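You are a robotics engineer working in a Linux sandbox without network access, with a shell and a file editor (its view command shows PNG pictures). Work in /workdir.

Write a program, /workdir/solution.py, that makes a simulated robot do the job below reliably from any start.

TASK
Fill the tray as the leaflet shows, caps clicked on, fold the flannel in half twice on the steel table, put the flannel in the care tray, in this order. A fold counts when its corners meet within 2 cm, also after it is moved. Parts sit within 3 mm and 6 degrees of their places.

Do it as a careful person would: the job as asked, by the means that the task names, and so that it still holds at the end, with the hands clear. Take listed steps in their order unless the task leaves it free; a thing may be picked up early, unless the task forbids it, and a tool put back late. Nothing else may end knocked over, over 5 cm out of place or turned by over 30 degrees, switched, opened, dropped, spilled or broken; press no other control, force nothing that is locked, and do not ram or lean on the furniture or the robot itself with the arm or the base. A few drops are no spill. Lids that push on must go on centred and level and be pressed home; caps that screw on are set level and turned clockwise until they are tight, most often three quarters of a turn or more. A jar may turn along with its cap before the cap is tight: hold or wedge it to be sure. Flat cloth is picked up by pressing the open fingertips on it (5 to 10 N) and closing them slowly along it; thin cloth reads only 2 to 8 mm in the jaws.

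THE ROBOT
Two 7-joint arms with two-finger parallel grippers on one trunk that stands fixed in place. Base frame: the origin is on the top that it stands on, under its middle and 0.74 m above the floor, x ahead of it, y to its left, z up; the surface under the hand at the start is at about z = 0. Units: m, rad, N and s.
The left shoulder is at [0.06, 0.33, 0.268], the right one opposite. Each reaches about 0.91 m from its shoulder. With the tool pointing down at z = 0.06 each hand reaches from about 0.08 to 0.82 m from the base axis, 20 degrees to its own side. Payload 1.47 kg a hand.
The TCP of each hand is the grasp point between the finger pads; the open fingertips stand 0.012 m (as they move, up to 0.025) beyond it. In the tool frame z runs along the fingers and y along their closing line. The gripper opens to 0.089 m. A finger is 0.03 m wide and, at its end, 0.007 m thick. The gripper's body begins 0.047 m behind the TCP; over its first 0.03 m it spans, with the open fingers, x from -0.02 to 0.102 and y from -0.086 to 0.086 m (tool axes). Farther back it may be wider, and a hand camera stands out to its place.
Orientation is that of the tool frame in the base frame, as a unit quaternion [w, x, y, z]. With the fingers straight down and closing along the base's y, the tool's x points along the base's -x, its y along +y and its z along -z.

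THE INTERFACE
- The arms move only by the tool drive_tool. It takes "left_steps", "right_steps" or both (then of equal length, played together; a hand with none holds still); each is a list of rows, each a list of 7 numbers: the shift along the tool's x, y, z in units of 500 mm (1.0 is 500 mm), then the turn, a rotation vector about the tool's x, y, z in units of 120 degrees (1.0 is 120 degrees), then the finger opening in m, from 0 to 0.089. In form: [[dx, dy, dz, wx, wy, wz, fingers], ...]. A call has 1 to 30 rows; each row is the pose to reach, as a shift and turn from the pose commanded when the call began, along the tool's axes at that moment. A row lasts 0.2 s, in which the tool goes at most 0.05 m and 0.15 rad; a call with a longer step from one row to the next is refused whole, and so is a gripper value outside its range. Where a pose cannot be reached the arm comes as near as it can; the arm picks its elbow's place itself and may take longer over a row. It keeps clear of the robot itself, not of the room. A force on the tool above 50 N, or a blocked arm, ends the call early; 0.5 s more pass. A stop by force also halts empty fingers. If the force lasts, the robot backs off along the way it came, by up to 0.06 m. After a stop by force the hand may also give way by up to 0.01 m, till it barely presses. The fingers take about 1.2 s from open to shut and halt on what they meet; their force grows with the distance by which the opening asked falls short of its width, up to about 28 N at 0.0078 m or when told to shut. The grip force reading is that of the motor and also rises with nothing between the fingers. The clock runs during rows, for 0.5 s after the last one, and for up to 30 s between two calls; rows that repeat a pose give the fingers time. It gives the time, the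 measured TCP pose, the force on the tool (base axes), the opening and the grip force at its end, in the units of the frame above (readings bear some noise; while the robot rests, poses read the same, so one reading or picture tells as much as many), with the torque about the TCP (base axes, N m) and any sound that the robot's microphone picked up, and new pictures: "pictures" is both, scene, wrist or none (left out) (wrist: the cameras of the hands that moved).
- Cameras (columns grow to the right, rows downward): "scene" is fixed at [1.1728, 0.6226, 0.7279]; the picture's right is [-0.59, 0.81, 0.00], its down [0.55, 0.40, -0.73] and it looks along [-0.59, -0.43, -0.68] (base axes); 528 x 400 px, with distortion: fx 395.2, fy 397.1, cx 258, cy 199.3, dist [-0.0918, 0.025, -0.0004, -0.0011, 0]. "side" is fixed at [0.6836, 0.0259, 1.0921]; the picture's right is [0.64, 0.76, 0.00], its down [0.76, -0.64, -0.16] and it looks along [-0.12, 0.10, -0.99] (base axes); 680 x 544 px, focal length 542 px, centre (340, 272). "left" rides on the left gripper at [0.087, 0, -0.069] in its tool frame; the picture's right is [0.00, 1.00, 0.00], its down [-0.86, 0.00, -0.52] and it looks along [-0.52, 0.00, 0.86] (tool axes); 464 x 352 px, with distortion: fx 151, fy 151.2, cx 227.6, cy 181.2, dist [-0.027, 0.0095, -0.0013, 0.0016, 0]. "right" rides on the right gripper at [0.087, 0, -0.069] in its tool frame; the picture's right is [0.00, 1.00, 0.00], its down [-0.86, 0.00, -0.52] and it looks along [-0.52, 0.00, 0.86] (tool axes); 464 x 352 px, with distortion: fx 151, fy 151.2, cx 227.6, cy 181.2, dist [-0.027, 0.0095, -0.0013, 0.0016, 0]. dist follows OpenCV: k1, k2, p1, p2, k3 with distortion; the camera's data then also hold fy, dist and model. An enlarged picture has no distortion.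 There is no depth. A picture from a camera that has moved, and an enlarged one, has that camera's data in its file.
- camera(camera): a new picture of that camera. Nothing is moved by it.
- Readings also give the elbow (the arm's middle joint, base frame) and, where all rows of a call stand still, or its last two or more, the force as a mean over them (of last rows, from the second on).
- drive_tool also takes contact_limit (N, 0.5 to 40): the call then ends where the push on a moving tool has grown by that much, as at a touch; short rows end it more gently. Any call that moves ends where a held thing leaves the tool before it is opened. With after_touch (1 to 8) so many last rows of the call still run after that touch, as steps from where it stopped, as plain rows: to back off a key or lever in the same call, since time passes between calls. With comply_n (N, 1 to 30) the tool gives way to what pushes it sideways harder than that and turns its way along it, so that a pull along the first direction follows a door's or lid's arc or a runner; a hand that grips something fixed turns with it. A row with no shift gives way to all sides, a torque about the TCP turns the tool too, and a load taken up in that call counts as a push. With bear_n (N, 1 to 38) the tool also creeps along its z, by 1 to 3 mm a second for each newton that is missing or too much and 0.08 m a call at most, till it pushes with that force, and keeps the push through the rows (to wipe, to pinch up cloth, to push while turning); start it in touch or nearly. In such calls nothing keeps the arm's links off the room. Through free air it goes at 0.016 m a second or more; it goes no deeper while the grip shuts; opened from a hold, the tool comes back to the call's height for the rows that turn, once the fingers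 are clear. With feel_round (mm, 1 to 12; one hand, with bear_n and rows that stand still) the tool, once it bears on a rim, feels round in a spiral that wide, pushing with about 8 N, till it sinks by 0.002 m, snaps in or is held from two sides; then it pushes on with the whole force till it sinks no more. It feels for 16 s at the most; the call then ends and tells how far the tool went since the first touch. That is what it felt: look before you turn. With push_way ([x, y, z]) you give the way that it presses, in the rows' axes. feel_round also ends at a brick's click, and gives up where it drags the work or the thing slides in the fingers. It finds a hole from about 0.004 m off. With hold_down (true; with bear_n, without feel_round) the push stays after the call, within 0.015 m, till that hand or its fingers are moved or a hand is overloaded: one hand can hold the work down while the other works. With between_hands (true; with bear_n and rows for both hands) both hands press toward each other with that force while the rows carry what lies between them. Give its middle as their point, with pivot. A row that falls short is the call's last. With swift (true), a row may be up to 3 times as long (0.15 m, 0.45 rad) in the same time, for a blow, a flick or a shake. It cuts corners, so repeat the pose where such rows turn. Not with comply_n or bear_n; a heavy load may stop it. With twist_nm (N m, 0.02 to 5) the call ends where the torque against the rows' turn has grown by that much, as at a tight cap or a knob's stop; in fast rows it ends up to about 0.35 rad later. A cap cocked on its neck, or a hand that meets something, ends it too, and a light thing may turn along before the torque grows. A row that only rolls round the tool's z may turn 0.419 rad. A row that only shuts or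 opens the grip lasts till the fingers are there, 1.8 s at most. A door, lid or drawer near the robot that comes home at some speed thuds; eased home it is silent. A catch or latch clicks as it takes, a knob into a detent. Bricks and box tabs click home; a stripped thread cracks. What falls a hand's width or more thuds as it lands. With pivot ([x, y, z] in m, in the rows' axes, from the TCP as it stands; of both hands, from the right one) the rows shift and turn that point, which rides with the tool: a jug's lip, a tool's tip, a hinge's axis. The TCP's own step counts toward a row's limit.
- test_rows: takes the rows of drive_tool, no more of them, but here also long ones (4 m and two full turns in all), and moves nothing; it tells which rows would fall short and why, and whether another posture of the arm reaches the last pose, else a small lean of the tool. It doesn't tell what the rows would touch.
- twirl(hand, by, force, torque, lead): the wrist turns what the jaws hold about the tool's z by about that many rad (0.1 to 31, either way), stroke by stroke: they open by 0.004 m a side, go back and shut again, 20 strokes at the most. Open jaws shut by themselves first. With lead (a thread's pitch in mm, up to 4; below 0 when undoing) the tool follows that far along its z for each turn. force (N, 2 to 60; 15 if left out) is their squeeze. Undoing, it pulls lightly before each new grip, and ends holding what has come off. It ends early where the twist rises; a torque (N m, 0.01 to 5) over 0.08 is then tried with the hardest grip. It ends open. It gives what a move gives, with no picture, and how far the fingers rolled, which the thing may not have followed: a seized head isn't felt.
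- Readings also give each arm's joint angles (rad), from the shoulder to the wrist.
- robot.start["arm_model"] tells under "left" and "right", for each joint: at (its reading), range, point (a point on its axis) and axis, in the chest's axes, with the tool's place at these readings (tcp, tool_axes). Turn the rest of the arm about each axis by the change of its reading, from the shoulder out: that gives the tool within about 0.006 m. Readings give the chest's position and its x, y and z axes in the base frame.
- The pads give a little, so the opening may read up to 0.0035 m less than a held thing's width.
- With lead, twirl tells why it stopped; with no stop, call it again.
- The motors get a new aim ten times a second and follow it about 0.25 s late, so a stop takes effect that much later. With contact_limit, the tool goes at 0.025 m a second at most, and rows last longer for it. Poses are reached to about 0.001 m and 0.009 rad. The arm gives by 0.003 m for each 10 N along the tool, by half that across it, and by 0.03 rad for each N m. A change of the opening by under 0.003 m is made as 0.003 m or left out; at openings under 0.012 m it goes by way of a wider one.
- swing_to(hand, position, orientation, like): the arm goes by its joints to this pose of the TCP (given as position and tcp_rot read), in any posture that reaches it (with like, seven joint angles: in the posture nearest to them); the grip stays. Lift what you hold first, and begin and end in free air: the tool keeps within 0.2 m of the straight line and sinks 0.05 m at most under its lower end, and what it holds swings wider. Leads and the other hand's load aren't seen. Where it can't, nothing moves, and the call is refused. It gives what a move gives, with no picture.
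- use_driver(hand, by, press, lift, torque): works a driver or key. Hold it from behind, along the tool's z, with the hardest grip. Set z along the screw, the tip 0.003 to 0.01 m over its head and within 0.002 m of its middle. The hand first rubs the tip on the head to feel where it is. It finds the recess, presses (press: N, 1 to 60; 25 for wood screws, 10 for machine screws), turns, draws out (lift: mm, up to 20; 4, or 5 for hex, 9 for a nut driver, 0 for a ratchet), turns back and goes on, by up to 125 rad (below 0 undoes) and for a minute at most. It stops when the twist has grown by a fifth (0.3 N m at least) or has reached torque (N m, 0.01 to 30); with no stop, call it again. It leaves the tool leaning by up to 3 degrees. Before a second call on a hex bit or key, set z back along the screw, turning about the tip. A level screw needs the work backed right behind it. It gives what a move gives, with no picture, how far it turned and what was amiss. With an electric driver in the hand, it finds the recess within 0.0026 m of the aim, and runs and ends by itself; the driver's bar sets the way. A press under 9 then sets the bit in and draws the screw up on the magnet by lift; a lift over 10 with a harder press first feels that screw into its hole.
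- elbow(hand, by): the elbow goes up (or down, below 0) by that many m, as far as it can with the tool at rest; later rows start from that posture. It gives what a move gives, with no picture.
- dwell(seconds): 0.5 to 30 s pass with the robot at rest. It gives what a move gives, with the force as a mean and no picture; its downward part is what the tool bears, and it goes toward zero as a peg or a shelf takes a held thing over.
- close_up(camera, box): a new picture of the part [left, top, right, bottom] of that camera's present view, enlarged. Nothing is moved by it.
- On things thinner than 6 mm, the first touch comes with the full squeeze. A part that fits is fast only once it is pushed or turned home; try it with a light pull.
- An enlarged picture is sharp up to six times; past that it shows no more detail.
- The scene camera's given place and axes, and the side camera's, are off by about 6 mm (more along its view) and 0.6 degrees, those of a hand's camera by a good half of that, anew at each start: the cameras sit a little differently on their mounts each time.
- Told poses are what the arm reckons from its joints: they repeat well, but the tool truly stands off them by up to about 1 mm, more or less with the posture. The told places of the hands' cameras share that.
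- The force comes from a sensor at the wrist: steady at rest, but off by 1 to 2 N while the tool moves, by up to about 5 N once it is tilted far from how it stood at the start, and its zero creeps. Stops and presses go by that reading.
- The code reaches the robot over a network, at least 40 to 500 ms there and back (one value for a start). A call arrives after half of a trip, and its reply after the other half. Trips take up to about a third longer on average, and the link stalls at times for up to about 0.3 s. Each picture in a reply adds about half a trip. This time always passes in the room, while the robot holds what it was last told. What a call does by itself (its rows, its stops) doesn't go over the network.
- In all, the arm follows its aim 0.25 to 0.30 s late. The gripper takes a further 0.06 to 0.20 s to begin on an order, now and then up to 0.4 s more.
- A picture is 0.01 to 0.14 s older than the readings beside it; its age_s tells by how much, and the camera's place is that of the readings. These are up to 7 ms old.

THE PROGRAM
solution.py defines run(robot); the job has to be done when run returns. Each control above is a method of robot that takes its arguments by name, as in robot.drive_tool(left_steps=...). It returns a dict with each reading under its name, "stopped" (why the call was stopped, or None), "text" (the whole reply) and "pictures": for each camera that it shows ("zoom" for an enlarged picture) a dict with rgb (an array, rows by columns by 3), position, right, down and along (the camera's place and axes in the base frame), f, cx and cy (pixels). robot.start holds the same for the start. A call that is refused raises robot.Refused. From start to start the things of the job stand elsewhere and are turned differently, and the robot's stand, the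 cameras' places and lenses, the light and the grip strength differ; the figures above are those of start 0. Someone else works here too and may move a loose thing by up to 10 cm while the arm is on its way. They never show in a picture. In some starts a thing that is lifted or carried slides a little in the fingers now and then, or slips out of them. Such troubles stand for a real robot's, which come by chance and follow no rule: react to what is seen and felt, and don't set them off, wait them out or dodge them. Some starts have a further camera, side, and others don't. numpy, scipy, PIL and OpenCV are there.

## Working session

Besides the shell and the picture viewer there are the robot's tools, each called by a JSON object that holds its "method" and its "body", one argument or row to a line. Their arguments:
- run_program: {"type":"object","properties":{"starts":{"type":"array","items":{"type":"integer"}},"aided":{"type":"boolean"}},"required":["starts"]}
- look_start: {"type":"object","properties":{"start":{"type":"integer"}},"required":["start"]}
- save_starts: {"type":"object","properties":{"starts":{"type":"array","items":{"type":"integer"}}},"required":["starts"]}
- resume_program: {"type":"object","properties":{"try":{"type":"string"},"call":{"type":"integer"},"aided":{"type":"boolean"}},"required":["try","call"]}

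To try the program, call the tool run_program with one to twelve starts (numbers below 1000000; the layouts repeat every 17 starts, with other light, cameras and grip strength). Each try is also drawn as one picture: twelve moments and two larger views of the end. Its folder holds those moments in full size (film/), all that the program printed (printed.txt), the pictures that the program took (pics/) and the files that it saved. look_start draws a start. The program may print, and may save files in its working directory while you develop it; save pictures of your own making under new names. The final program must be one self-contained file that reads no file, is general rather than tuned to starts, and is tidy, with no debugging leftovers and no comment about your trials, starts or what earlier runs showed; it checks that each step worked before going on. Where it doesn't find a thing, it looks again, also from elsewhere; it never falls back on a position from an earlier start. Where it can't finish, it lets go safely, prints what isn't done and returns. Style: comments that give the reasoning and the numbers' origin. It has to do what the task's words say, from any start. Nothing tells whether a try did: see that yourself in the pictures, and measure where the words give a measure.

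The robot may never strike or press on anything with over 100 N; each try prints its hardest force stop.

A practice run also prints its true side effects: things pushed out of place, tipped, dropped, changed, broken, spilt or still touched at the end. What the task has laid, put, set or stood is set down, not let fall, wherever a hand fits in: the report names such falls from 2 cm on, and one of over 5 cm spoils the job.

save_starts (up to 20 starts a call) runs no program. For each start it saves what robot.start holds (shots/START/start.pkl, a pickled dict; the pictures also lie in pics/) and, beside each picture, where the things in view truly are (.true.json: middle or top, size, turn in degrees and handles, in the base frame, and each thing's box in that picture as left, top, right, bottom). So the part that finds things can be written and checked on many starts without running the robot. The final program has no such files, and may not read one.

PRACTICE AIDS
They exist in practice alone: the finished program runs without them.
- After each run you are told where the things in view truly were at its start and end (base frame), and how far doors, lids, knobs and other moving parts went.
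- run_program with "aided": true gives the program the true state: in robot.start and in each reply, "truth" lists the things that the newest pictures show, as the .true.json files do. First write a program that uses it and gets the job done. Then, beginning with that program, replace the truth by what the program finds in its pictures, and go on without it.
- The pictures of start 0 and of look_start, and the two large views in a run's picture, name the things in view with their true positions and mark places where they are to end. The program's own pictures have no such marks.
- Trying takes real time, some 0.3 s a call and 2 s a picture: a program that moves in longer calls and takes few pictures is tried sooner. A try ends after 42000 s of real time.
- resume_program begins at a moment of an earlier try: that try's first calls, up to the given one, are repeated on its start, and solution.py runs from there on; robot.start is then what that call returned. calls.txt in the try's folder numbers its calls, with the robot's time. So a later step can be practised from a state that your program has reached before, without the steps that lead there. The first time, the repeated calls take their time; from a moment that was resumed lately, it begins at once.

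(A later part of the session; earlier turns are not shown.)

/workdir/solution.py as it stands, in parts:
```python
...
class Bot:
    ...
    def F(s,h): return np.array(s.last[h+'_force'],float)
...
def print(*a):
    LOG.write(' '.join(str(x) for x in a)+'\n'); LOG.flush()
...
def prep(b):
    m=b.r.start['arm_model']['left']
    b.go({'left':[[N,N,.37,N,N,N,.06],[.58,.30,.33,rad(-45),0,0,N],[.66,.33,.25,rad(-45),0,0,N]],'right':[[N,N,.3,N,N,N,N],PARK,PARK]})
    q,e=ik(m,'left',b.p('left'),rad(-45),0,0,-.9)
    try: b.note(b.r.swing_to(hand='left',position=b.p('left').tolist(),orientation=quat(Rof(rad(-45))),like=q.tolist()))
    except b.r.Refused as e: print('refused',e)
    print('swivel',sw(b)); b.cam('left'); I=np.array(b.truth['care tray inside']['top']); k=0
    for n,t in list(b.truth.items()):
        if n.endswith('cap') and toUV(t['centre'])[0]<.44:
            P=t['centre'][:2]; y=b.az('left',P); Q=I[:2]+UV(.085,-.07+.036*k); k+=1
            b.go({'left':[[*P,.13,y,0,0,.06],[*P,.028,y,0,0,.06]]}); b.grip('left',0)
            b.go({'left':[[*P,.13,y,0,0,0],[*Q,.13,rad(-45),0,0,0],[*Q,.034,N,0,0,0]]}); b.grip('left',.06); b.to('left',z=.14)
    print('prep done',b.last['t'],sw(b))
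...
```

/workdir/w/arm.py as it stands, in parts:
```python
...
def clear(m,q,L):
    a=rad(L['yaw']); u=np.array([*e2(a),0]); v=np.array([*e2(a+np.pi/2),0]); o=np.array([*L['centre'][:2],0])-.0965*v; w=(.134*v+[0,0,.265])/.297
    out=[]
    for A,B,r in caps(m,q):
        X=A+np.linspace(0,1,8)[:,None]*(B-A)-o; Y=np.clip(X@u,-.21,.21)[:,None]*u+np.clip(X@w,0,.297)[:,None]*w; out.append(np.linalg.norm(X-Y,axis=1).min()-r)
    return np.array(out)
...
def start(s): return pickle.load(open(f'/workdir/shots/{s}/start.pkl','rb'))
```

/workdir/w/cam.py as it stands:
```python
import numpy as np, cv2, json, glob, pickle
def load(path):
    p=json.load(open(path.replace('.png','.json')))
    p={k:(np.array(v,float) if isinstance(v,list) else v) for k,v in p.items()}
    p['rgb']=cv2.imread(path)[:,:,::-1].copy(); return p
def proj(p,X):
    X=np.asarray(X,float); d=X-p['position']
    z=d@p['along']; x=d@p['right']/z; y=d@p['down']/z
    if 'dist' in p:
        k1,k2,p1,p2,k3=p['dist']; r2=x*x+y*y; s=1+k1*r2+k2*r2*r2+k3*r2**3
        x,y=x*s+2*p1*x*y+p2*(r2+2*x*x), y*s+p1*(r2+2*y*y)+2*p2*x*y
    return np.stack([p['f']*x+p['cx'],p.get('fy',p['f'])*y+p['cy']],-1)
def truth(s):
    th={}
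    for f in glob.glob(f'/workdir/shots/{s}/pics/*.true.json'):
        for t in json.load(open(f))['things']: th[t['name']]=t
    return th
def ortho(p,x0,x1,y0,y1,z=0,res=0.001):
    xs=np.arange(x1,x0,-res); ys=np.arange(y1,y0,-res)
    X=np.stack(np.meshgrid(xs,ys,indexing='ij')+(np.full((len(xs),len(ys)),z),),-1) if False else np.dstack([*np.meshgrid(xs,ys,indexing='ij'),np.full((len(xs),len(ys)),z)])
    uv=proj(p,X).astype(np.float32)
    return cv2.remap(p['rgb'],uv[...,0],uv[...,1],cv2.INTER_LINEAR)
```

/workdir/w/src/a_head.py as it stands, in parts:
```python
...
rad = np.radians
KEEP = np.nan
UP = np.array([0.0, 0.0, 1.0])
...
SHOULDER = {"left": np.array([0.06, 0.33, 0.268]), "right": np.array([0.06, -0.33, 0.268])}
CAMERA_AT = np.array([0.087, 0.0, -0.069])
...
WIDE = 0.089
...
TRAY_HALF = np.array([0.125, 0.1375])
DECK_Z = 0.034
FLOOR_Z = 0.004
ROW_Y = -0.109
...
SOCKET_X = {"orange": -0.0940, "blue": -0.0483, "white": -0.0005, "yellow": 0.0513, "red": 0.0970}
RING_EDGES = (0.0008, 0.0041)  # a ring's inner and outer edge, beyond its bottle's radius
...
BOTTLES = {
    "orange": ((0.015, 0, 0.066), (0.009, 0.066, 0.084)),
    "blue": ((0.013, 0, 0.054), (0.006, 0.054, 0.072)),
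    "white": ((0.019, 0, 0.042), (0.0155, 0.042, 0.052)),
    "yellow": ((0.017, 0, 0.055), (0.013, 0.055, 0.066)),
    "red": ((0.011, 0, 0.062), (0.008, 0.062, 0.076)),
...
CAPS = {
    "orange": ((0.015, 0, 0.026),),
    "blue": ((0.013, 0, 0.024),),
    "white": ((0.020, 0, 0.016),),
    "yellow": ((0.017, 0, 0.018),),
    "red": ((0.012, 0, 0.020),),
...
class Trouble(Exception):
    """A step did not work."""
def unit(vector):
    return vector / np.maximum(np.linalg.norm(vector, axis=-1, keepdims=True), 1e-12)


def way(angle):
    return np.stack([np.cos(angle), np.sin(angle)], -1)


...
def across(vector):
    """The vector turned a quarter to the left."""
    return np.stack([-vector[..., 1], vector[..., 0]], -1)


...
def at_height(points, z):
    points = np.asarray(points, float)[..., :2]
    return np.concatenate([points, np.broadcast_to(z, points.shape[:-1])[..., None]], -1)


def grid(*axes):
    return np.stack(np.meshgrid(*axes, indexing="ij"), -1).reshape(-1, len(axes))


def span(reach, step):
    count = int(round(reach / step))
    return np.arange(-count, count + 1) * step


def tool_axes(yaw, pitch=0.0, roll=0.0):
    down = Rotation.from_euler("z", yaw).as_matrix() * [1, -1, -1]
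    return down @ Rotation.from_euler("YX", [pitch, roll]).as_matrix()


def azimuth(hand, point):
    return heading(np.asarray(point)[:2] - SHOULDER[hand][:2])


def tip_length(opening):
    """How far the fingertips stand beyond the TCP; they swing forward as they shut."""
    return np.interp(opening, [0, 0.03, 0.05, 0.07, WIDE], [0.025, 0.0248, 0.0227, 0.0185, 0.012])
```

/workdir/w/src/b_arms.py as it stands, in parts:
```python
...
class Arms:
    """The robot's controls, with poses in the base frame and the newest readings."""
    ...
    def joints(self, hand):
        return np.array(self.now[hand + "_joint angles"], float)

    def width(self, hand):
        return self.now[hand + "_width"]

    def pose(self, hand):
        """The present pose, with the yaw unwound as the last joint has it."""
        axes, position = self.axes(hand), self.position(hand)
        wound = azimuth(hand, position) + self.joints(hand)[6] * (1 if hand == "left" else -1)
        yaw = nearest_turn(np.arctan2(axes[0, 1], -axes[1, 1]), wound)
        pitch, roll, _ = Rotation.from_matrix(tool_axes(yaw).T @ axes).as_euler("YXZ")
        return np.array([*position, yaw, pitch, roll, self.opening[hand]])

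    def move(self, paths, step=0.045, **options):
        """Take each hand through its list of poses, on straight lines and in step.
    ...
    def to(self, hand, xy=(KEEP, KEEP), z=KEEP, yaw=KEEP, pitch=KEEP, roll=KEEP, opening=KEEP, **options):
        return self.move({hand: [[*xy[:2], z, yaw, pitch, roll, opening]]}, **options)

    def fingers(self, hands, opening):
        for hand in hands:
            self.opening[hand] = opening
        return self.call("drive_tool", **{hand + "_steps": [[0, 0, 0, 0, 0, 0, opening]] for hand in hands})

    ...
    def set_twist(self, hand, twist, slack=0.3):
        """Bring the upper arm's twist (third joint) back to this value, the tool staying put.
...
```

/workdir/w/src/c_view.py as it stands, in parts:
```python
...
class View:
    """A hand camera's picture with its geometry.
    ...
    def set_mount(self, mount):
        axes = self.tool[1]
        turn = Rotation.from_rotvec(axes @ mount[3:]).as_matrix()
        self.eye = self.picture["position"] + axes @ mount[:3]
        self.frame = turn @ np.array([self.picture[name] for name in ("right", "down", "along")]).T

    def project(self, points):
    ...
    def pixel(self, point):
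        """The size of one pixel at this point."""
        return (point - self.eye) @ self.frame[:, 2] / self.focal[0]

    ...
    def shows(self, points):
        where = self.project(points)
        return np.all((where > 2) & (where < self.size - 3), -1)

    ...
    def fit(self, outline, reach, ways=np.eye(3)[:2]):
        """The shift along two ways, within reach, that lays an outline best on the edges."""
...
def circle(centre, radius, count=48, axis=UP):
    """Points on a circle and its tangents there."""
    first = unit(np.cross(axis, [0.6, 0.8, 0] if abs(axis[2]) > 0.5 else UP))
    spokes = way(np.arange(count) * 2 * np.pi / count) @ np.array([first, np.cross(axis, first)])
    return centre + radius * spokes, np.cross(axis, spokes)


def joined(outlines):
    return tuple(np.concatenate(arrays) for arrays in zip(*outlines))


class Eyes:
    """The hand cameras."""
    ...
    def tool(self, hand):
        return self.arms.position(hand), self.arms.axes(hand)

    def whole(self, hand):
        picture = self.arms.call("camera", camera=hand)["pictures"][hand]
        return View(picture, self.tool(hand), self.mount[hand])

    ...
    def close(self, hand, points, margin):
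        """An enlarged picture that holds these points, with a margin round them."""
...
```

```bash
cd /workdir/w/src; cat > d_things.py <<'E'

# ---------------------------------------------------------------- the things on the table


@dataclass
class Part:
    """A bottle or a cap; base is the middle of its lower end, None while it is not found."""
    colour: str
    kind: str
    shape: tuple
    base: np.ndarray = None
    axis: np.ndarray = field(default_factory=lambda: UP)
    placed: bool = False

    def __str__(self):
        return f"{self.colour} {self.kind}"

    @property
    def radius(self):
        return self.shape[0][0]

    @property
    def height(self):
        return self.shape[-1][2]

    @property
    def top(self):
        return self.base + self.height * self.axis

    def holds(self, points):
        """Which points lie inside it."""
        along = (points - self.base) @ self.axis
        out = np.linalg.norm(points - self.base - along[..., None] * self.axis, axis=-1)
        return np.any([(out < r - 3e-4) & (along > low) & (along < high - 3e-4) for r, low, high in self.shape], 0)

    def outline(self, eye, screens=()):
        """Its rims and side lines that show from the eye, past itself and the screens."""
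        lines = []
        toward = eye - self.base
        toward -= (toward @ self.axis) * self.axis
        for r, low, high in self.shape:
            lines += [circle(self.base + z * self.axis, r, int(r * 3000), self.axis) for z in (low, high)]
            grazing = min(r / np.linalg.norm(toward), 1.0)
            heights = np.arange(low + 0.002, high, 0.002)[:, None]
            for side in (-1, 1):
                spoke = grazing * unit(toward) + side * np.sqrt(1 - grazing ** 2) * np.cross(self.axis, unit(toward))
                lines.append((self.base + r * spoke + heights * self.axis, self.axis + 0 * heights))
        return in_sight(joined(lines), eye, [self, *screens])


def hidden(points, eye, screens):
    """Which points have one of the screens (things that can tell what they hold) before them."""
    rays = points[:, None] + unit(eye - points)[:, None] * np.geomspace(0.001, 0.12, 40)[:, None]
    return np.any([np.zeros(len(points), bool), *(screen.holds(rays).any(1) for screen in screens)], 0)


def in_sight(outline, eye, screens):
    seen = ~hidden(outline[0], eye, screens)
    return outline[0][seen], outline[1][seen]


@dataclass
class Frame:
    """Something that stands on the table, at a place and turned by a yaw."""
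    xy: np.ndarray
    yaw: float

    def to_base(self, points):
        points = np.array(points, float)
        points[..., :2] = self.xy + points[..., :1] * way(self.yaw) + points[..., 1:2] * across(way(self.yaw))
        return points

    def to_own(self, points):
        points = np.array(points, float)
        points[..., :2] = (points[..., :2] - self.xy) @ np.array([way(self.yaw), across(way(self.yaw))]).T
        return points


class Tray(Frame):
    def socket(self, colour):
        return self.to_base([SOCKET_X[colour], ROW_Y, DECK_Z])

    def ring(self, colour):
        return joined([circle(self.socket(colour), BOTTLES[colour][0][0] + edge) for edge in RING_EDGES])

    def distance(self, points):
        own = self.to_own(points)
        return np.maximum(np.max(np.abs(own[..., :2]) - TRAY_HALF, -1), own[..., 2] - DECK_Z)

    def holds(self, points):
        return self.distance(points) < -3e-4


class Leaflet(Frame):
    """An A3 board that leans back on a prop; its frame is at the middle of its foot."""
    HALF, LENGTH = 0.21, 0.297
    SLOPE = unit(np.array([0, 0.134, 0.265]))

    def face(self, x, up):
        return self.to_base(np.multiply.outer(x, [1, 0, 0]) + np.multiply.outer(up, self.SLOPE))

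    def distance(self, points):
        own = self.to_own(points)
        nearest = self.face(np.clip(own[..., 0], -self.HALF, self.HALF), np.clip(own @ self.SLOPE, 0, self.LENGTH))
        return np.linalg.norm(points - nearest, axis=-1)


@dataclass
class Fingers:
    """The two fingers, as a screen before the hand's camera."""
    position: np.ndarray
    axes: np.ndarray
    opening: float

    def holds(self, points):
        x, y, z = np.moveaxis((points - self.position) @ self.axes, -1, 0)
        return (np.abs(x) < 0.017) & (np.abs(y) > self.opening / 2 - 0.001) & (z < tip_length(self.opening) + 0.001)


def hand_points(opening):
    """Points on the underside of the gripper and its camera, in the tool frame."""
    tip, inner = tip_length(opening), opening / 2
    # A finger is 0.007 thick at its end and thickens in two steps toward its knuckle.
    finger = np.concatenate([grid(span(0.016, 0.008), np.linspace(inner, inner + thick, 3), [z])
                             for z, thick in ((tip, 0.008), (tip - 0.012, 0.016), (tip - 0.04, 0.03))])
    return np.concatenate([finger, finger * [1, -1, 1],
                           grid(span(0.02, 0.02), span(0.086, 0.0143), [-0.047]),
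                           grid(np.linspace(0.06, 0.105, 4), span(0.025, 0.0125), [-0.047]),
                           grid(np.linspace(-0.045, 0.06, 6), span(0.075, 0.025), [-0.077, -0.15])])


def stretch(hand, position, axes):
    """From the shoulder to the wrist's bend, which is 0.649 with the arm straight."""
    to_wrist = position - 0.097 * axes[:, 2] - SHOULDER[hand]
    return np.linalg.norm(to_wrist - 0.076 * unit(to_wrist - (to_wrist @ axes[:, 2]) * axes[:, 2]))

E
cat > f_tray.py <<'E'

# ---------------------------------------------------------------- filling the tray

TRAVEL_Z = 0.145  # the fingertips clear the tallest capped bottle by 2 cm
TRAY_TWIST = -0.6  # leans the left elbow inward, away from the leaflet, when it reaches far
WRIST_TURN = rad(160)  # the last joint turns 175 degrees each way
FULL_STRETCH = 0.625
SQUEEZE = 0.008  # asking this much under a width gives the whole grip force


@dataclass
class Grasp:
    """A pose of the left hand for a part, and how much room the hand has there."""
    position: np.ndarray
    yaw: float
    pitch: float
    opening: float
    room: float
    merit: float


class Filler:
    """Puts the bottles in their sockets and the caps on the bottles, with the left hand."""

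    def __init__(self, arms, eyes, scene):
        self.arms, self.eyes, self.scene = arms, eyes, scene
        self.held = None  # the held part, with its base and axis in the tool frame

    def best_pose(self, part, base, grip, pitches, spares, ignore=()):
        """The roomiest way to have the part's base at this place.

        grip(pitch) gives the part's base in the tool frame; spares are the gaps to
        try between the part and each open finger.
        """
        others = [other for other in self.scene.standing() if other is not part and other not in ignore]
        sights = circle(base, part.radius, 12)[0]
        options = []
        for pitch in pitches:
            for turn in span(WRIST_TURN, rad(5)):
                yaw = azimuth("left", base) + turn
                axes = tool_axes(yaw, pitch)
                position = base - axes @ grip(pitch)
                if stretch("left", position, axes) > FULL_STRETCH:
                    continue
                screened = hidden(sights, position + axes @ CAMERA_AT + 0.05 * UP, others).mean()
                for spare in spares:
                    opening = 2 * (part.radius + spare)
                    room = self.scene.room(position + hand_points(opening) @ axes.T, others, base[2] < 0.002)
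                    # Room counts up to 12 mm; less comes from a clear view, an upright hand and a short turn.
                    merit = (min(room, 0.012) + 0.8 * spare - 0.004 * screened - 0.01 * abs(pitch)
                             - 0.0005 * abs(yaw - self.arms.pose("left")[3]) - 0.0005 * abs(turn))
                    options.append(Grasp(position, yaw, pitch, opening, room, merit))
        if not options:
            raise Trouble(f"the place for the {part} is out of reach")
        return max(options, key=lambda option: option.merit)

    def plan_grasp(self, part):
        # A bottle is taken high enough for the fingertips to stay over the deck, a cap just over its rim.
        low = DECK_Z - FLOOR_Z + 0.003 if part.kind == "bottle" else 0.004

        def grip(pitch):
            # A leaning finger has a lower corner, and the part is taken toward that corner.
            on_tips = np.array([-0.015 * np.sin(pitch), 0, tip_length(2 * part.radius)])
            return on_tips - (low + 0.009 * np.sin(pitch)) * tool_axes(0, pitch)[2]

        return self.best_pose(part, part.base, grip, rad([0, 10, 20, 30]), (0.011, 0.007, 0.004))

    def travel(self, xy, yaw, pitch, opening=KEEP, z=TRAVEL_Z, end=None):
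        """Up to a height, across, and down to the end height."""
        high = max(z, end or z)
        path = [[*xy[:2], high, yaw, pitch, 0, opening], [KEEP, KEEP, end or z, KEEP, KEEP, KEEP, KEEP]]
        if self.arms.position("left")[2] < high:
            path.insert(0, [KEEP, KEEP, high, KEEP, KEEP, KEEP, KEEP])
        self.arms.move({"left": path})

    def aim(self, position):
        """Go to a position in free air, and make up for what the arm falls short."""
        for _ in range(3):
            self.arms.to("left", position, position[2], step=0.02)
            if np.linalg.norm(self.arms.position("left") - position) < 0.0004:
                return

    def sink(self, depth, force):
        """Straight down by up to this depth, till the push reaches the force."""
        return self.arms.to("left", z=self.arms.position("left")[2] - depth, step=0.005, contact_limit=force)

E
cat > /workdir/w/e6.py <<'E'
import pickle, builtins
np.set_printoptions(precision=4,suppress=True,linewidth=200)
LOG=open('log.txt','w'); DATA=[]; TRUTH={}
def log(*a): LOG.write(' '.join(str(x) for x in a)+'\n'); LOG.flush()
NAME={('orange','bottle'):'antiseptic spray bottle',('blue','bottle'):'mouth drops bottle',('white','bottle'):'wound gel jar',('yellow','bottle'):'wound powder shaker',('red','bottle'):'swab tube'}
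def tname(p): return NAME.get((p.colour,p.kind),str(p))
_call=Arms.call
def call(self,control,**kw):
    r=_call(self,control,**kw)
    for t in r.get('truth') or []:
        o=TRUTH.get(t['name'])
        if o and 'centre' in t and np.linalg.norm(np.array(t['centre'])-o['centre'])>.004 and t['name']!=CUR[0]: log('   MOVED',t['name'],o['centre'],t['centre'],'t',r['t'],'tcp',r['left_position'])
        TRUTH[t['name']]=t
    ex=set(r)-set(self.robot.start)-{'truth'}
    if r.get('stopped') or any('mean' not in k and 'allow' not in k for k in ex): log('   ',control,r.get('stopped') and r['stopped'][:110],{k:r[k] for k in ex if 'mean' not in k and 'allow' not in k})
    return r
Arms.call=call; CUR=['']
def keep(tag,v,arms,**kw):
    p=dict(v.picture); p['rgb']=cv2.imencode('.png',p['rgb'])[1]
    DATA.append(dict(tag=tag,pic=p,tool=v.tool,truth=dict(TRUTH),w=arms.width('left'),q=arms.joints('left'),**kw)); return v
class Scene:
    def standing(s): return [p for p in s.parts if p.base is not None]
    def room(s,pts,others,table):
        d=[s.leaflet.distance(pts+k*UP).min()-.02 for k in (0,.1)]
        if table: d.append(s.tray.distance(pts).min())
        for o in others: d.append(np.maximum(np.linalg.norm(pts[:,:2]-o.base[:2],axis=1)-o.radius,pts[:,2]-o.top[2]).min())
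        return min(d)
def fit_rings(v,tray,reach,screens=()):
    sh,sc=v.fit(joined([tray.ring(c) for c in SOCKET_X]),reach); t=Tray(tray.xy+sh[:2],tray.yaw); out={}
    for c in SOCKET_X:
        o=t.ring(c)
        if v.shows(o[0]).mean()>.9:
            s,q=v.fit(o,.004); out[c]=(t.socket(c)+s,q)
    return out
def calibrate(arms,eyes,sc,F):
    mid=sc.tray.socket('white'); az=azimuth('left',mid); obs=[]
    for z,turn in ((.24,-90),(.24,30),(.24,150),(.14,90),(.14,-30),(.14,-150)):
        arms.to('left',mid,z,az+rad(turn),0,0,WIDE)
        v=keep('calib',eyes.close('left',[sc.tray.socket(c) for c in SOCKET_X],.03),arms)
        r=fit_rings(v,sc.tray,.008); obs+=[(v,c,v.project(x)) for c,(x,q) in r.items() if q>.2]; log('rings',[round(q,2) for x,q in r.values()])
    def f(x):
        t=Tray(x[6:8],x[8]); out=[x[:3]/.0035,x[3:6]/.006]
        for v,c,uv in obs: v.set_mount(x[:6]); out.append((v.project(t.socket(c))-uv)*v.pixel(mid)/.0003)
        return np.concatenate(out)
    r=least_squares(f,np.r_[np.zeros(6),sc.tray.xy,sc.tray.yaw],loss='soft_l1',x_scale=.001); eyes.mount['left']=r.x[:6]
    log('mount',r.x[:6],'tray diff',r.x[6:8]-sc.tray.xy,np.degrees(r.x[8]-sc.tray.yaw),'rms mm',.3*r.fun[6:].std(),'t',arms.now['t']); sc.tray=Tray(r.x[6:8],r.x[8])
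def tbase(p): t=TRUTH[tname(p)]; return np.array(t['centre'])-[0,0,p.height/2]
def run(robot):
    try: main(robot)
    finally: pickle.dump(DATA,open('data.pkl','wb'))
def main(robot):
    arms=Arms(robot); eyes=Eyes(arms); sc=Scene(); F=Filler(arms,eyes,sc); K=KEEP
    for t in robot.start['truth']: TRUTH[t['name']]=t
    arms.move({'left':[[K,K,.38,K,K,K,WIDE],[K]*7],'right':[[K,K,.3,K,K,K,K],[.25,-.42,.3,rad(60),0,0,K]]})
    for a in (-50,-15,20):
        C=at_height(SHOULDER['left'][:2]+.55*way(rad(a)),.45); P=C-tool_axes(rad(a),rad(18))@CAMERA_AT
        arms.to('left',P,P[2],rad(a),rad(18),0)
        keep('whole',eyes.whole('left'),arms)
        for box in ([0,0,290,220],[174,0,464,220]): keep('tile',View(arms.call('close_up',camera='left',box=box)['pictures']['zoom'],eyes.tool('left'),np.zeros(6)),arms)
    t=TRUTH['care tray']; sc.tray=Tray(np.array(t['centre'][:2]),rad(t['yaw'])); t=TRUTH['leaflet']; sc.leaflet=Leaflet(np.array(t['centre'][:2])-.0965*across(way(rad(t['yaw']))),rad(t['yaw']))
    sc.parts=[Part(c,k,S[c]) for k,S in (('bottle',BOTTLES),('cap',CAPS)) for c in SOCKET_X]
    for p in sc.parts: p.base=tbase(p)*[1,1,0]
    def twist():
        q=arms.joints('left'); t=arms.now['t']; ok=arms.set_twist('left',TRAY_TWIST)
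        if abs(q[2]-TRAY_TWIST)>.3: log('twist',ok,q[:4],arms.joints('left')[:4],round(arms.now['t']-t,1))
    twist(); calibrate(arms,eyes,sc,F)
    sg=np.sign(way(sc.tray.yaw)@way(azimuth('left',sc.tray.socket('white'))))
    for p in sorted(sc.parts,key=lambda p:(p.kind,sg*SOCKET_X[p.colour])):
        try: one(arms,eyes,sc,F,p,twist)
        except Trouble as e:
            log('TROUBLE',e); arms.fingers(['left'],2*p.radius+.015); arms.to('left',z=.2); p.base=None
    F.travel(sc.tray.socket('white'),K,0,WIDE,.22); keep('end',eyes.close('left',[sc.tray.socket(c) for c in SOCKET_X],.06),arms)
    log('end',[(str(p),(1000*sc.tray.to_own(tbase(p))-1000*np.array([SOCKET_X[p.colour],ROW_Y,0])).round(1).tolist()) for p in sc.parts])
def one(arms,eyes,sc,F,p,twist):
    CUR[0]=''
    for k in range(3):
        g=F.plan_grasp(p); F.travel(g.position,g.yaw,g.pitch,g.opening)
        if k==0: twist()
        keep('hover',eyes.close('left',[p.base,p.top],.04),arms,part=tname(p)); b=tbase(p)*[1,1,0]; d=np.linalg.norm(b-p.base); p.base=b
        if d<.004: break
    g=F.plan_grasp(p); log('==',p,'t',round(arms.now['t']),'yaw',round(np.degrees(g.yaw)),'pitch',round(np.degrees(g.pitch)),'room',round(g.room,3),'open',g.opening,'j3',arms.joints('left')[2])
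    if np.linalg.norm(np.array(TRUTH['flannel']['corners'])[:,:2].mean(0)-p.base[:2])<.125: log('near flannel'); return
    arms.move({'left':[[*g.position[:2],K,g.yaw,g.pitch,0,g.opening],[*g.position,K,K,K,K]]},step=.03)
    keep('low',eyes.close('left',[p.base,p.top],.025),arms,part=tname(p)); CUR[0]=tname(p)
    arms.fingers(['left'],2*p.radius-SQUEEZE); P,R=eyes.tool('left'); hb=(p.base-P)@R; log('grip',arms.width('left'),arms.now['left_grip_force'])
    def inhand(tag,extra=()):
        P,R=eyes.tool('left'); keep(tag,eyes.close('left',[P+R@hb,P+R@hb+p.height*UP,*extra],.025),arms,part=tname(p),hb=hb)
        t=TRUTH[tname(p)]; log(tag,'slide mm',(1000*((tbase(p)-P)@R-hb)).round(1),t.get('tilt'),'w',arms.width('left'))
    bottle=p.kind=='bottle'; host=[q for q in sc.parts if q.colour==p.colour][0]
    if not bottle and not host.placed: raise Trouble('no bottle')
    T=sc.tray.socket(p.colour) if bottle else host.top
    g2=F.best_pose(p,T-UP*(.03 if bottle else .012),lambda q:hb,[g.pitch],(.005,),[host]); R=tool_axes(g2.yaw,g.pitch); off=-R@hb
    arms.to('left',z=.11+off[2]); inhand('lifted'); F.travel(T+off,g2.yaw,g.pitch,z=.11+off[2],end=T[2]+.022+off[2]); inhand('over',[T]); v=View(dict(DATA[-1]['pic'],rgb=cv2.imdecode(DATA[-1]['pic']['rgb'],1)),DATA[-1]['tool'],eyes.mount['left'])
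    P,R=eyes.tool('left'); me=Part(p.colour,p.kind,p.shape,P+R@hb)
    if bottle:
        s,q=v.fit(in_sight(sc.tray.ring(p.colour),v.eye,[me]+[o for o in sc.parts if o.placed]),.004); log('ring',s,q,'room',round(g2.room,3),'yaw',round(np.degrees(g2.yaw-sc.tray.yaw))); T=T+s
    else:
        tb=tbase(host); log('host',1000*(tb-host.base))
    F.aim(T+.004*UP-R@hb)
    def st(tag,r):
        P,R=eyes.tool('left'); log(tag,'z',round(1000*(P+R@hb-T)[2],1),'xy',(1000*(P+R@hb-T)[:2]).round(1),'F',arms.now['left_force'],[l for l in r['text'].split('\n') if any(w in l for w in('hear','sound','click','thud','felt','feel'))]); return (P+R@hb-T)[2]
    if bottle:
        z=st('sink',F.sink(.04,6))
        if z>-.02:
            R=arms.axes('left'); z=st('feel',arms.call('drive_tool',left_steps=[[0,0,0,0,0,0,arms.opening['left']]]*5,bear_n=10,feel_round=4,push_way=(-UP@R).tolist())); z=st('sink',F.sink(.035,8))
        inhand('in'); p.base=at_height(T,FLOOR_Z)
    else:
        z=st('sink',F.sink(.03,4))
        if z>-.003:
            R=arms.axes('left'); z=st('feel',arms.call('drive_tool',left_steps=[[0,0,0,0,0,0,arms.opening['left']]]*5,bear_n=10,feel_round=4,push_way=(-UP@R).tolist()))
        for f in (8,8,8,8): st('push',F.sink(.012,f))
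        inhand('in'); p.base=tbase(p)
    arms.fingers(['left'],g2.opening); p.placed=True
    if not bottle:
        arms.to('left',z=p.top[2]+.04); arms.to('left',p.top,K,K,0,0,.0); arms.fingers(['left'],0); st('touch',F.sink(.025,3)); log('tip z',arms.position('left')[2]-.0245,'cap top',p.top[2]); st('press',F.sink(.02,38))
    arms.to('left',z=TRAVEL_Z,opening=K if bottle else .06); keep('after',eyes.close('left',[T,T+.05*UP],.05),arms,part=tname(p)); log('true',(1000*(tbase(p)-T)).round(1),TRUTH[tname(p)].get('tilt'))
    if not bottle: p.base=tbase(p)
E
cd /workdir; sed -i 's/^@dataclass\nclass Part/X/' w/src/d_things.py; python3 - <<'E'
s=open('/workdir/w/src/d_things.py').read().replace('@dataclass\nclass Part','@dataclass(eq=False)\nclass Part'); open('/workdir/w/src/d_things.py','w').write(s)
E
cat w/src/a_head.py w/src/b_arms.py w/src/c_view.py w/src/d_things.py w/src/f_tray.py w/e6.py > solution.py
cat > w/fake.py <<'E'
"kinematic stand-in for the robot, to catch plain errors before a slow run"
import sys,pickle,os; sys.path.insert(0,'/workdir/w'); import numpy as np
from scipy.spatial.transform import Rotation as Rot
from cam import truth
class Fake:
    class Refused(Exception): pass
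    def __init__(s,k):
        s.start=pickle.load(open(f'/workdir/shots/{k}/start.pkl','rb')); s.start['truth']=list(truth(k).values()); s.now=dict(s.start); s.Q=[]
    def fk(s,h,q):
        m=s.start['arm_model'][h]; R=np.eye(3); t=np.array([0,0,.268]); P=[];A=[]
        for p,a,d in zip(np.array(m['point']),np.array(m['axis']),np.asarray(q)-m['at']):
            P.append(R@p+t); A.append(R@a); Q=Rot.from_rotvec(a/np.linalg.norm(a)*d).as_matrix(); t=t+R@(p-Q@p); R=R@Q
        return R@m['tcp']+t, R@np.array(m['tool_axes']).T, np.array(P), np.array(A)
    def R(s,h): return Rot.from_quat(np.roll(s.now[h+'_tcp_rot'],-1)).as_matrix()
    def drive_tool(s,**kw):
        for h in('left','right'):
            rows=kw.get(h+'_steps')
            if not rows: continue
            assert len(rows)<=30; p0=np.array(s.now[h+'_position']); R0=s.R(h); q=np.array(s.now[h+'_joint angles']); pp,Rp=p0,R0
            for r in rows:
                r=np.array(r); p=p0+R0@r[:3]*.5; R=R0@Rot.from_rotvec(r[3:6]*np.radians(120)).as_matrix(); assert np.linalg.norm(p-pp)<.0501 and Rot.from_matrix(R@Rp.T).magnitude()<.42 and 0<=r[6]<=.089; pp,Rp=p,R
                for _ in range(3):
                    x,Rc,P,A=s.fk(h,q); J=np.vstack([np.cross(A,x-P).T,A.T]); q=q+np.linalg.pinv(J)@np.r_[p-x,Rot.from_matrix(R@Rc.T).as_rotvec()]
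                s.Q.append((h,q.copy(),s.now['t']))
            s.now.update({h+'_position':p.tolist(),h+'_tcp_rot':np.roll(Rot.from_matrix(R).as_quat(),1).tolist(),h+'_width':r[6],h+'_joint angles':q.tolist()}); n=len(rows)
        s.now['t']+=.2*n+.7; return dict(s.now)
    def swing_to(s,hand,position,orientation,like): s.now[hand+'_joint angles']=like; s.now['t']+=2; return dict(s.now)
    def pic(s,h):
        R=s.R(h); c=dict(s.start['pictures'][h]); c.update(position=s.now[h+'_position']+R@np.array([.087,0,-.069]),right=R[:,1],down=R@np.array([-.8557,0,-.5174]),along=R@np.array([-.5174,0,.8557])); return c
    def camera(s,camera): return dict(s.now,pictures={camera:s.pic(camera)})
    def close_up(s,camera,box):
        c=s.pic(camera); k=464/(box[2]-box[0]); c.pop('dist'); c.pop('fy'); c.update(f=c['f']*k,cx=(c['cx']-box[0])*k,cy=(c['cy']-box[1])*k); return dict(s.now,pictures={'zoom':c})
if __name__=='__main__':
    os.makedirs('/tmp/fk',exist_ok=True); os.chdir('/tmp/fk'); g={'__name__':'__main__'}; exec(compile(open('/workdir/solution.py').read(),'solution.py','exec'),g); r=Fake(int(sys.argv[1])); g['run'](r); print(r.now['t'])
E
time python3 w/fake.py 0; grep "==\|twist\|TROUBLE\|^ring " /tmp/fk/log.txt
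```

```text
twist True [-0.0274 -0.2251 -0.2868  1.9985] [ 0.3346 -0.2667 -0.6     1.9954] 2.0
TROUBLE the place for the orange bottle is out of reach
== blue bottle t 40 yaw -141 pitch 0 room 0.065 open 0.048 j3 -0.3856567310646371Traceback (most recent call last):
  File "/workdir/w/fake.py", line 34, in <module>
    os.makedirs('/tmp/fk',exist_ok=True); os.chdir('/tmp/fk'); g={'__name__':'__main__'}; exec(compile(open('/workdir/solution.py').read(),'solution.py','exec'),g); r=Fake(int(sys.argv[1])); g['run'](r); print(r.now['t'])
                                                                                                                                                                                               ~~~~~~~~^^^
  File "solution.py", line 644, in run
    try: main(robot)
         ~~~~^^^^^^^
  File "solution.py", line 664, in main
    try: one(arms,eyes,sc,F,p,twist)
         ~~~^^^^^^^^^^^^^^^^^^^^^^^^
  File "solution.py", line 678, in one
    arms.move({'left':[[*g.position[:2],K,g.yaw,g.pitch,0,g.opening],[*g.position,K,K,K,K]]},step=.03)
                                        ^
NameError: name 'K' is not defined. Did you mean: 'k'?

real	0m2.825s
user	0m2.831s
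sys	0m0.101s
```

```bash
cd /workdir; sed -i 's/position - 0.097 \* axes/position - 0.247 * axes/' w/src/d_things.py; sed -i 's/^import pickle, builtins/import pickle; K=KEEP/' w/e6.py
cat w/src/a_head.py w/src/b_arms.py w/src/c_view.py w/src/d_things.py w/src/f_tray.py w/e6.py > solution.py
for s in 0 11 13; do time python3 w/fake.py $s; grep "==\|twist\|TROUBLE\|^ring " /tmp/fk/log.txt; done
```

```text
242.40000000000038
twist True [-0.0274 -0.2251 -0.2868  1.9985] [ 0.3346 -0.2667 -0.6     1.9954] 2.0
== orange bottle t 41 yaw -39 pitch 20 room 0.024 open 0.052 j3 -0.4149273643039939
ring [ 0.004  -0.0032  0.    ] 0.125578277655927 room 0.083 yaw -79
== blue bottle t 55 yaw -26 pitch 0 room 0.041 open 0.048 j3 -0.8034134181992362
ring [-0.0042 -0.0011  0.    ] 0.13948138011459013 room 0.013 yaw -10
== white bottle t 70 yaw 22 pitch 10 room 0.101 open 0.06 j3 -0.7855620749811552
ring [-0.0045 -0.0045  0.    ] 0.06024053028776873 room 0.012 yaw -30
== yellow bottle t 83 yaw 6 pitch 20 room 0.022 open 0.056 j3 -0.6888906378027634
ring [ 0.0025 -0.0043  0.    ] 0.12199351905492062 room 0.014 yaw -36
== red bottle t 96 yaw 2 pitch 0 room 0.015 open 0.044 j3 -0.6925922503438682
ring [-0.0021 -0.0028  0.    ] 0.14232331041299884 room 0.013 yaw -8
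== orange cap t 109 yaw -13 pitch 0 room 0.026 open 0.052 j3 -0.6532879832508992
== blue cap t 135 yaw -38 pitch 0 room 0.061 open 0.048 j3 -0.584277160706011
== white cap t 163 yaw -36 pitch 0 room 0.041 open 0.062 j3 -0.8127416643583482
== yellow cap t 189 yaw -58 pitch 0 room 0.102 open 0.056 j3 -0.8213977714850951
== red cap t 218 yaw -5 pitch 0 room 0.023 open 0.046 j3 -0.7849379711901905
twist True [-0.3859 -0.2147  0.0331  1.9986] [ 0.3347 -0.2661 -0.6     1.9948] 2.0
== orange bottle t 43 yaw -76 pitch 0 room 0.019 open 0.052 j3 -0.5112341246663965
ring [-0.0008 -0.003   0.    ] 0.036150291301848304 room 0.033 yaw -118
== blue bottle t 56 yaw -72 pitch 0 room 0.024 open 0.048 j3 -0.39459674210403106
ring [ 0.0035 -0.0043  0.    ] 0.03314339508067839 room 0.013 yaw -24
== white bottle t 71 yaw 9 pitch 0 room 0.033 open 0.06 j3 -0.6873418123497484
ring [0.0022 0.0003 0.    ] 0.03184972706732504 room 0.013 yaw -24
== yellow bottle t 85 yaw 16 pitch 10 room 0.074 open 0.056 j3 -0.663273376970309
ring [-0.0009  0.0044  0.    ] 0.033904311078820484 room 0.012 yaw -20
== red bottle t 99 yaw -18 pitch 0 room 0.017 open 0.044 j3 -0.6021311966686352
ring [0.0045 0.0031 0.    ] 0.04760644626732811 room 0.012 yaw -12
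== orange cap t 112 yaw 2 pitch 10 room 0.038 open 0.052 j3 -0.6070559119095816
twist True [ 0.7648 -0.3996 -0.9285  1.9822] [ 0.3347 -0.2662 -0.6     1.9948] 2.0
== red bottle t 39 yaw -142 pitch 0 room 0.053 open 0.044 j3 -0.5862677569109094
ring [-0.0018 -0.0042  0.    ] 0.09790924546054117 room 0.015 yaw 58
== yellow bottle t 53 yaw -30 pitch 0 room 0.02 open 0.056 j3 -0.8304363431422335
ring [0.0015 0.0007 0.    ] 0.09758529224149862 room 0.011 yaw 145
twist True [ 2.1196 -0.8659 -1.893   1.6588] [ 2.4997 -2.0777 -0.6     1.6581] 2.0
== white bottle t 69 yaw 6 pitch 0 room 0.032 open 0.06 j3 -0.6
ring [0.0002 0.0036 0.    ] 0.06899489718913991 room 0.011 yaw 151
== blue bottle t 83 yaw -19 pitch 0 room 0.016 open 0.048 j3 -0.6491036182379037
ring [ 0.0043 -0.0011  0.    ] 0.10704029761041653 room 0.012 yaw 180
== orange bottle t 97 yaw 17 pitch 0 room 0.062 open 0.052 j3 -0.5288914837686276
ring [ 0.0023 -0.0033  0.    ] 0.09861787612175571 room 0.014 yaw 169
== red cap t 111 yaw 24 pitch 0 room 0.013 open 0.046 j3 -0.5775247290836467
== yellow cap t 137 yaw -45 pitch 0 room 0.024 open 0.056 j3 -0.6504008747981463
== white cap t 164 yaw -57 pitch 0 room 0.057 open 0.062 j3 -0.766240769804801
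== blue cap t 193 yaw -15 pitch 10 room 0.024 open 0.048 j3 -0.6791058248261305
twist True [-57.0589 190.0901  62.5119 -44.4372] [-59.9319 187.4051  -0.6    -50.7191] 2.0
== orange cap t 220 yaw -135 pitch 0 room 0.027 open 0.052 j3 -0.6
real	0m11.793s
user	0m11.860s
sys	0m0.144s
numpy/_core/_methods.py:222: RuntimeWarning: Degrees of freedom <= 0 for slice
  ret = _var(a, axis=axis, dtype=dtype, out=out, ddof=ddof,
numpy/_core/_methods.py:180: RuntimeWarning: invalid value encountered in divide
  arrmean = um.true_divide(arrmean, div, out=arrmean,
numpy/_core/_methods.py:214: RuntimeWarning: invalid value encountered in scalar divide
  ret = ret.dtype.type(ret / rcount)
Traceback (most recent call last):
  File "/workdir/w/fake.py", line 34, in <module>
    os.makedirs('/tmp/fk',exist_ok=True); os.chdir('/tmp/fk'); g={'__name__':'__main__'}; exec(compile(open('/workdir/solution.py').read(),'solution.py','exec'),g); r=Fake(int(sys.argv[1])); g['run'](r); print(r.now['t'])
                                                                                                                                                                                               ~~~~~~~~^^^
  File "solution.py", line 644, in run
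    try: main(robot)
         ~~~~^^^^^^^
  File "solution.py", line 664, in main
    try: one(arms,eyes,sc,F,p,twist)
         ~~~^^^^^^^^^^^^^^^^^^^^^^^^
  File "solution.py", line 672, in one
    g=F.plan_grasp(p); F.travel(g.position,g.yaw,g.pitch,g.opening)
                       ~~~~~~~~^^^^^^^^^^^^^^^^^^^^^^^^^^^^^^^^^^^^
  File "solution.py", line 583, in travel
    self.arms.move({"left": path})
    ~~~~~~~~~~~~~~^^^^^^^^^^^^^^^^
  File "solution.py", line 174, in move
    reply = self.call("drive_tool", **steps, **options)
  File "solution.py", line 604, in call
    r=_call(self,control,**kw)
  File "solution.py", line 132, in call
    reply = getattr(self.robot, control)(**arguments)
  File "/workdir/w/fake.py", line 26, in drive_tool
    s.now['t']+=.2*n+.7; return dict(s.now)
                   ^
UnboundLocalError: cannot access local variable 'n' where it is not associated with a value

real	0m7.746s
user	0m7.788s
sys	0m0.151s
numpy/_core/_methods.py:222: RuntimeWarning: Degrees of freedom <= 0 for slice
  ret = _var(a, axis=axis, dtype=dtype, out=out, ddof=ddof,
numpy/_core/_methods.py:180: RuntimeWarning: invalid value encountered in divide
  arrmean = um.true_divide(arrmean, div, out=arrmean,
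numpy/_core/_methods.py:214: RuntimeWarning: invalid value encountered in scalar divide
  ret = ret.dtype.type(ret / rcount)
Traceback (most recent call last):
  File "/workdir/w/fake.py", line 34, in <module>
    os.makedirs('/tmp/fk',exist_ok=True); os.chdir('/tmp/fk'); g={'__name__':'__main__'}; exec(compile(open('/workdir/solution.py').read(),'solution.py','exec'),g); r=Fake(int(sys.argv[1])); g['run'](r); print(r.now['t'])
                                                                                                                                                                                               ~~~~~~~~^^^
  File "solution.py", line 644, in run
    try: main(robot)
         ~~~~^^^^^^^
  File "solution.py", line 664, in main
    try: one(arms,eyes,sc,F,p,twist)
         ~~~^^^^^^^^^^^^^^^^^^^^^^^^
  File "solution.py", line 678, in one
    arms.move({'left':[[*g.position[:2],K,g.yaw,g.pitch,0,g.opening],[*g.position,K,K,K,K]]},step=.03)
    ~~~~~~~~~^^^^^^^^^^^^^^^^^^^^^^^^^^^^^^^^^^^^^^^^^^^^^^^^^^^^^^^^^^^^^^^^^^^^^^^^^^^^^^^^^^^^^^^^^
  File "solution.py", line 174, in move
    reply = self.call("drive_tool", **steps, **options)
  File "solution.py", line 604, in call
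    r=_call(self,control,**kw)
  File "solution.py", line 132, in call
    reply = getattr(self.robot, control)(**arguments)
  File "/workdir/w/fake.py", line 26, in drive_tool
    s.now['t']+=.2*n+.7; return dict(s.now)
                   ^
UnboundLocalError: cannot access local variable 'n' where it is not associated with a value

real	0m12.669s
user	0m12.780s
sys	0m0.100s
```

```bash
cd /workdir; python3 - <<'E'
s=open('w/src/f_tray.py').read()
s=s.replace('''if stretch("left", position, axes) > FULL_STRETCH:''','''if max(stretch("left", position + rise * UP, axes) for rise in (0, 0.11)) > FULL_STRETCH:''')
open('w/src/f_tray.py','w').write(s)
E
cat > w/post.py <<'E'
import sys,os,warnings; sys.path.insert(0,'/workdir/w'); warnings.simplefilter('ignore')
from fake import *
import arm
os.chdir('/tmp/fk'); src=open('/workdir/solution.py').read()
for a,b in zip(sys.argv[2::2],sys.argv[3::2]): assert a in src; src=src.replace(a,b)
for k in eval(sys.argv[1]):
    g={'__name__':'__main__'}; exec(compile(src,'solution.py','exec'),g); r=Fake(k)
    if 'care tray' not in truth(k):
        t=truth(k)['care tray inside']; a=np.radians(t['yaw']); r.start['truth'].append(dict(name='care tray',yaw=t['yaw'],centre=[t['top'][0]+.0275*np.sin(a),t['top'][1]-.0275*np.cos(a),.017]))
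    g['View'].fit=lambda *a,**k:(np.zeros(3),.5); g['keep']=lambda tag,v,arms,**kw:(g['DATA'].append(dict(pic=dict(v.picture,rgb=arm.cv2.imencode('.png',np.zeros((8,8,3),np.uint8))[1]),tool=v.tool)),v)[1]
    try: g['run'](r); e=''
    except Exception as ex: e=repr(ex)
    m=r.start['arm_model']['left']; Q=np.array([q for h,q,t in r.Q if h=='left' and t>8])[::2]; L=truth(k)['leaflet']
    c=np.array([arm.clear(m,q,L).min() for q in Q]); ez=np.array([r.fk('left',q)[2][3][2] for q in Q]); lg=open('log.txt').read()
    print(k,'clear %.3f elbow z %.2f'%(c.min(),ez.min()),'j2',Q[:,1].min().round(2),'j3',Q[:,2].min().round(2),Q[:,2].max().round(2),'j4',Q[:,3].min().round(2),'j5',np.abs(Q[:,4]).max().round(2),'j6',Q[:,5].min().round(2),'j7',np.abs(Q[:,6]).max().round(2),'twists',lg.count('twist'),'trouble',lg.count('TROUBLE'),'rooms',sorted(float(l.split('room ')[1].split()[0]) for l in lg.split('\n') if l.startswith('=='))[:2],e)
E
cat w/src/a_head.py w/src/b_arms.py w/src/c_view.py w/src/d_things.py w/src/f_tray.py w/e6.py > solution.py; time python3 w/post.py "range(17)"
```

```text
0 clear 0.062 elbow z 0.33 j2 -0.29 j3 -1.53 0.24 j4 0.76 j5 0.84 j6 0.19 j7 2.68 twists 1 trouble 0 rooms [0.013, 0.016] 
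1 clear -0.047 elbow z -0.02 j2 -3.03 j3 -2.38 0.6 j4 1.01 j5 2.79 j6 0.29 j7 2.54 twists 2 trouble 0 rooms [0.014, 0.014] 
2 clear 0.078 elbow z 0.37 j2 -0.51 j3 -2.04 0.75 j4 0.97 j5 1.36 j6 -0.01 j7 2.86 twists 2 trouble 0 rooms [0.02, 0.023] 
3 clear -0.048 elbow z 0.08 j2 -2.39 j3 -2.96 0.62 j4 0.98 j5 2.53 j6 0.15 j7 2.68 twists 5 trouble 0 rooms [0.011, 0.014] 
4 clear -0.027 elbow z -0.02 j2 -18.78 j3 -375.4 16.09 j4 -461.2 j5 300.92 j6 -16.85 j7 143.38 twists 1 trouble 0 rooms [0.012, 0.013] UnboundLocalError("cannot access local variable 'n' where it is not associated with a value")
5 clear 0.072 elbow z 0.37 j2 -0.68 j3 -1.74 -0.04 j4 0.99 j5 0.8 j6 0.52 j7 2.76 twists 2 trouble 0 rooms [0.009, 0.013] 
6 clear 0.039 elbow z 0.34 j2 -0.4 j3 -1.54 -0.34 j4 0.85 j5 0.95 j6 0.56 j7 2.85 twists 1 trouble 0 rooms [0.011, 0.016] 
7 clear -0.026 elbow z -0.02 j2 -0.49 j3 -10.5 5.27 j4 -34.02 j5 14.07 j6 0.48 j7 18.78 twists 2 trouble 0 rooms [0.013, 0.014] UnboundLocalError("cannot access local variable 'n' where it is not associated with a value")
8 clear 0.036 elbow z 0.40 j2 -0.69 j3 -2.5 0.1 j4 1.29 j5 0.78 j6 0.35 j7 2.72 twists 0 trouble 0 rooms [0.012, 0.017] 
9 clear -0.047 elbow z 0.01 j2 -2.74 j3 -2.31 0.44 j4 1.05 j5 2.59 j6 0.41 j7 2.76 twists 2 trouble 0 rooms [0.007, 0.013] 
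10 clear 0.082 elbow z 0.38 j2 -0.62 j3 -2.44 0.12 j4 1.01 j5 0.84 j6 0.4 j7 2.72 twists 4 trouble 0 rooms [0.012, 0.014] 
11 clear -0.043 elbow z -0.02 j2 -64.49 j3 -95.45 6.45 j4 -94.24 j5 146.58 j6 -79.81 j7 115.13 twists 1 trouble 0 rooms [0.017, 0.019] UnboundLocalError("cannot access local variable 'n' where it is not associated with a value")
12 clear -0.041 elbow z -0.03 j2 -0.37 j3 -1.26 131.65 j4 -36.16 j5 188.21 j6 -45.82 j7 98.46 twists 1 trouble 0 rooms [0.012, 0.013] UnboundLocalError("cannot access local variable 'n' where it is not associated with a value")
13 clear -0.047 elbow z -0.02 j2 -57.53 j3 -209.73 52.85 j4 -187.95 j5 163.99 j6 -10.91 j7 166.13 twists 3 trouble 0 rooms [0.013, 0.014] UnboundLocalError("cannot access local variable 'n' where it is not associated with a value")
14 clear -0.048 elbow z 0.07 j2 -2.43 j3 -2.16 0.38 j4 0.98 j5 2.63 j6 0.44 j7 2.67 twists 2 trouble 0 rooms [0.014, 0.015] 
15 clear 0.029 elbow z 0.36 j2 -0.53 j3 -0.87 0.78 j4 0.84 j5 0.57 j6 0.48 j7 2.94 twists 2 trouble 0 rooms [0.012, 0.013] 
16 clear 0.029 elbow z 0.34 j2 -0.51 j3 -1.51 0.77 j4 0.89 j5 0.76 j6 0.51 j7 2.68 twists 2 trouble 0 rooms [0.012, 0.012] 
real	2m52.388s
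user	2m51.424s
sys	0m0.673s
```

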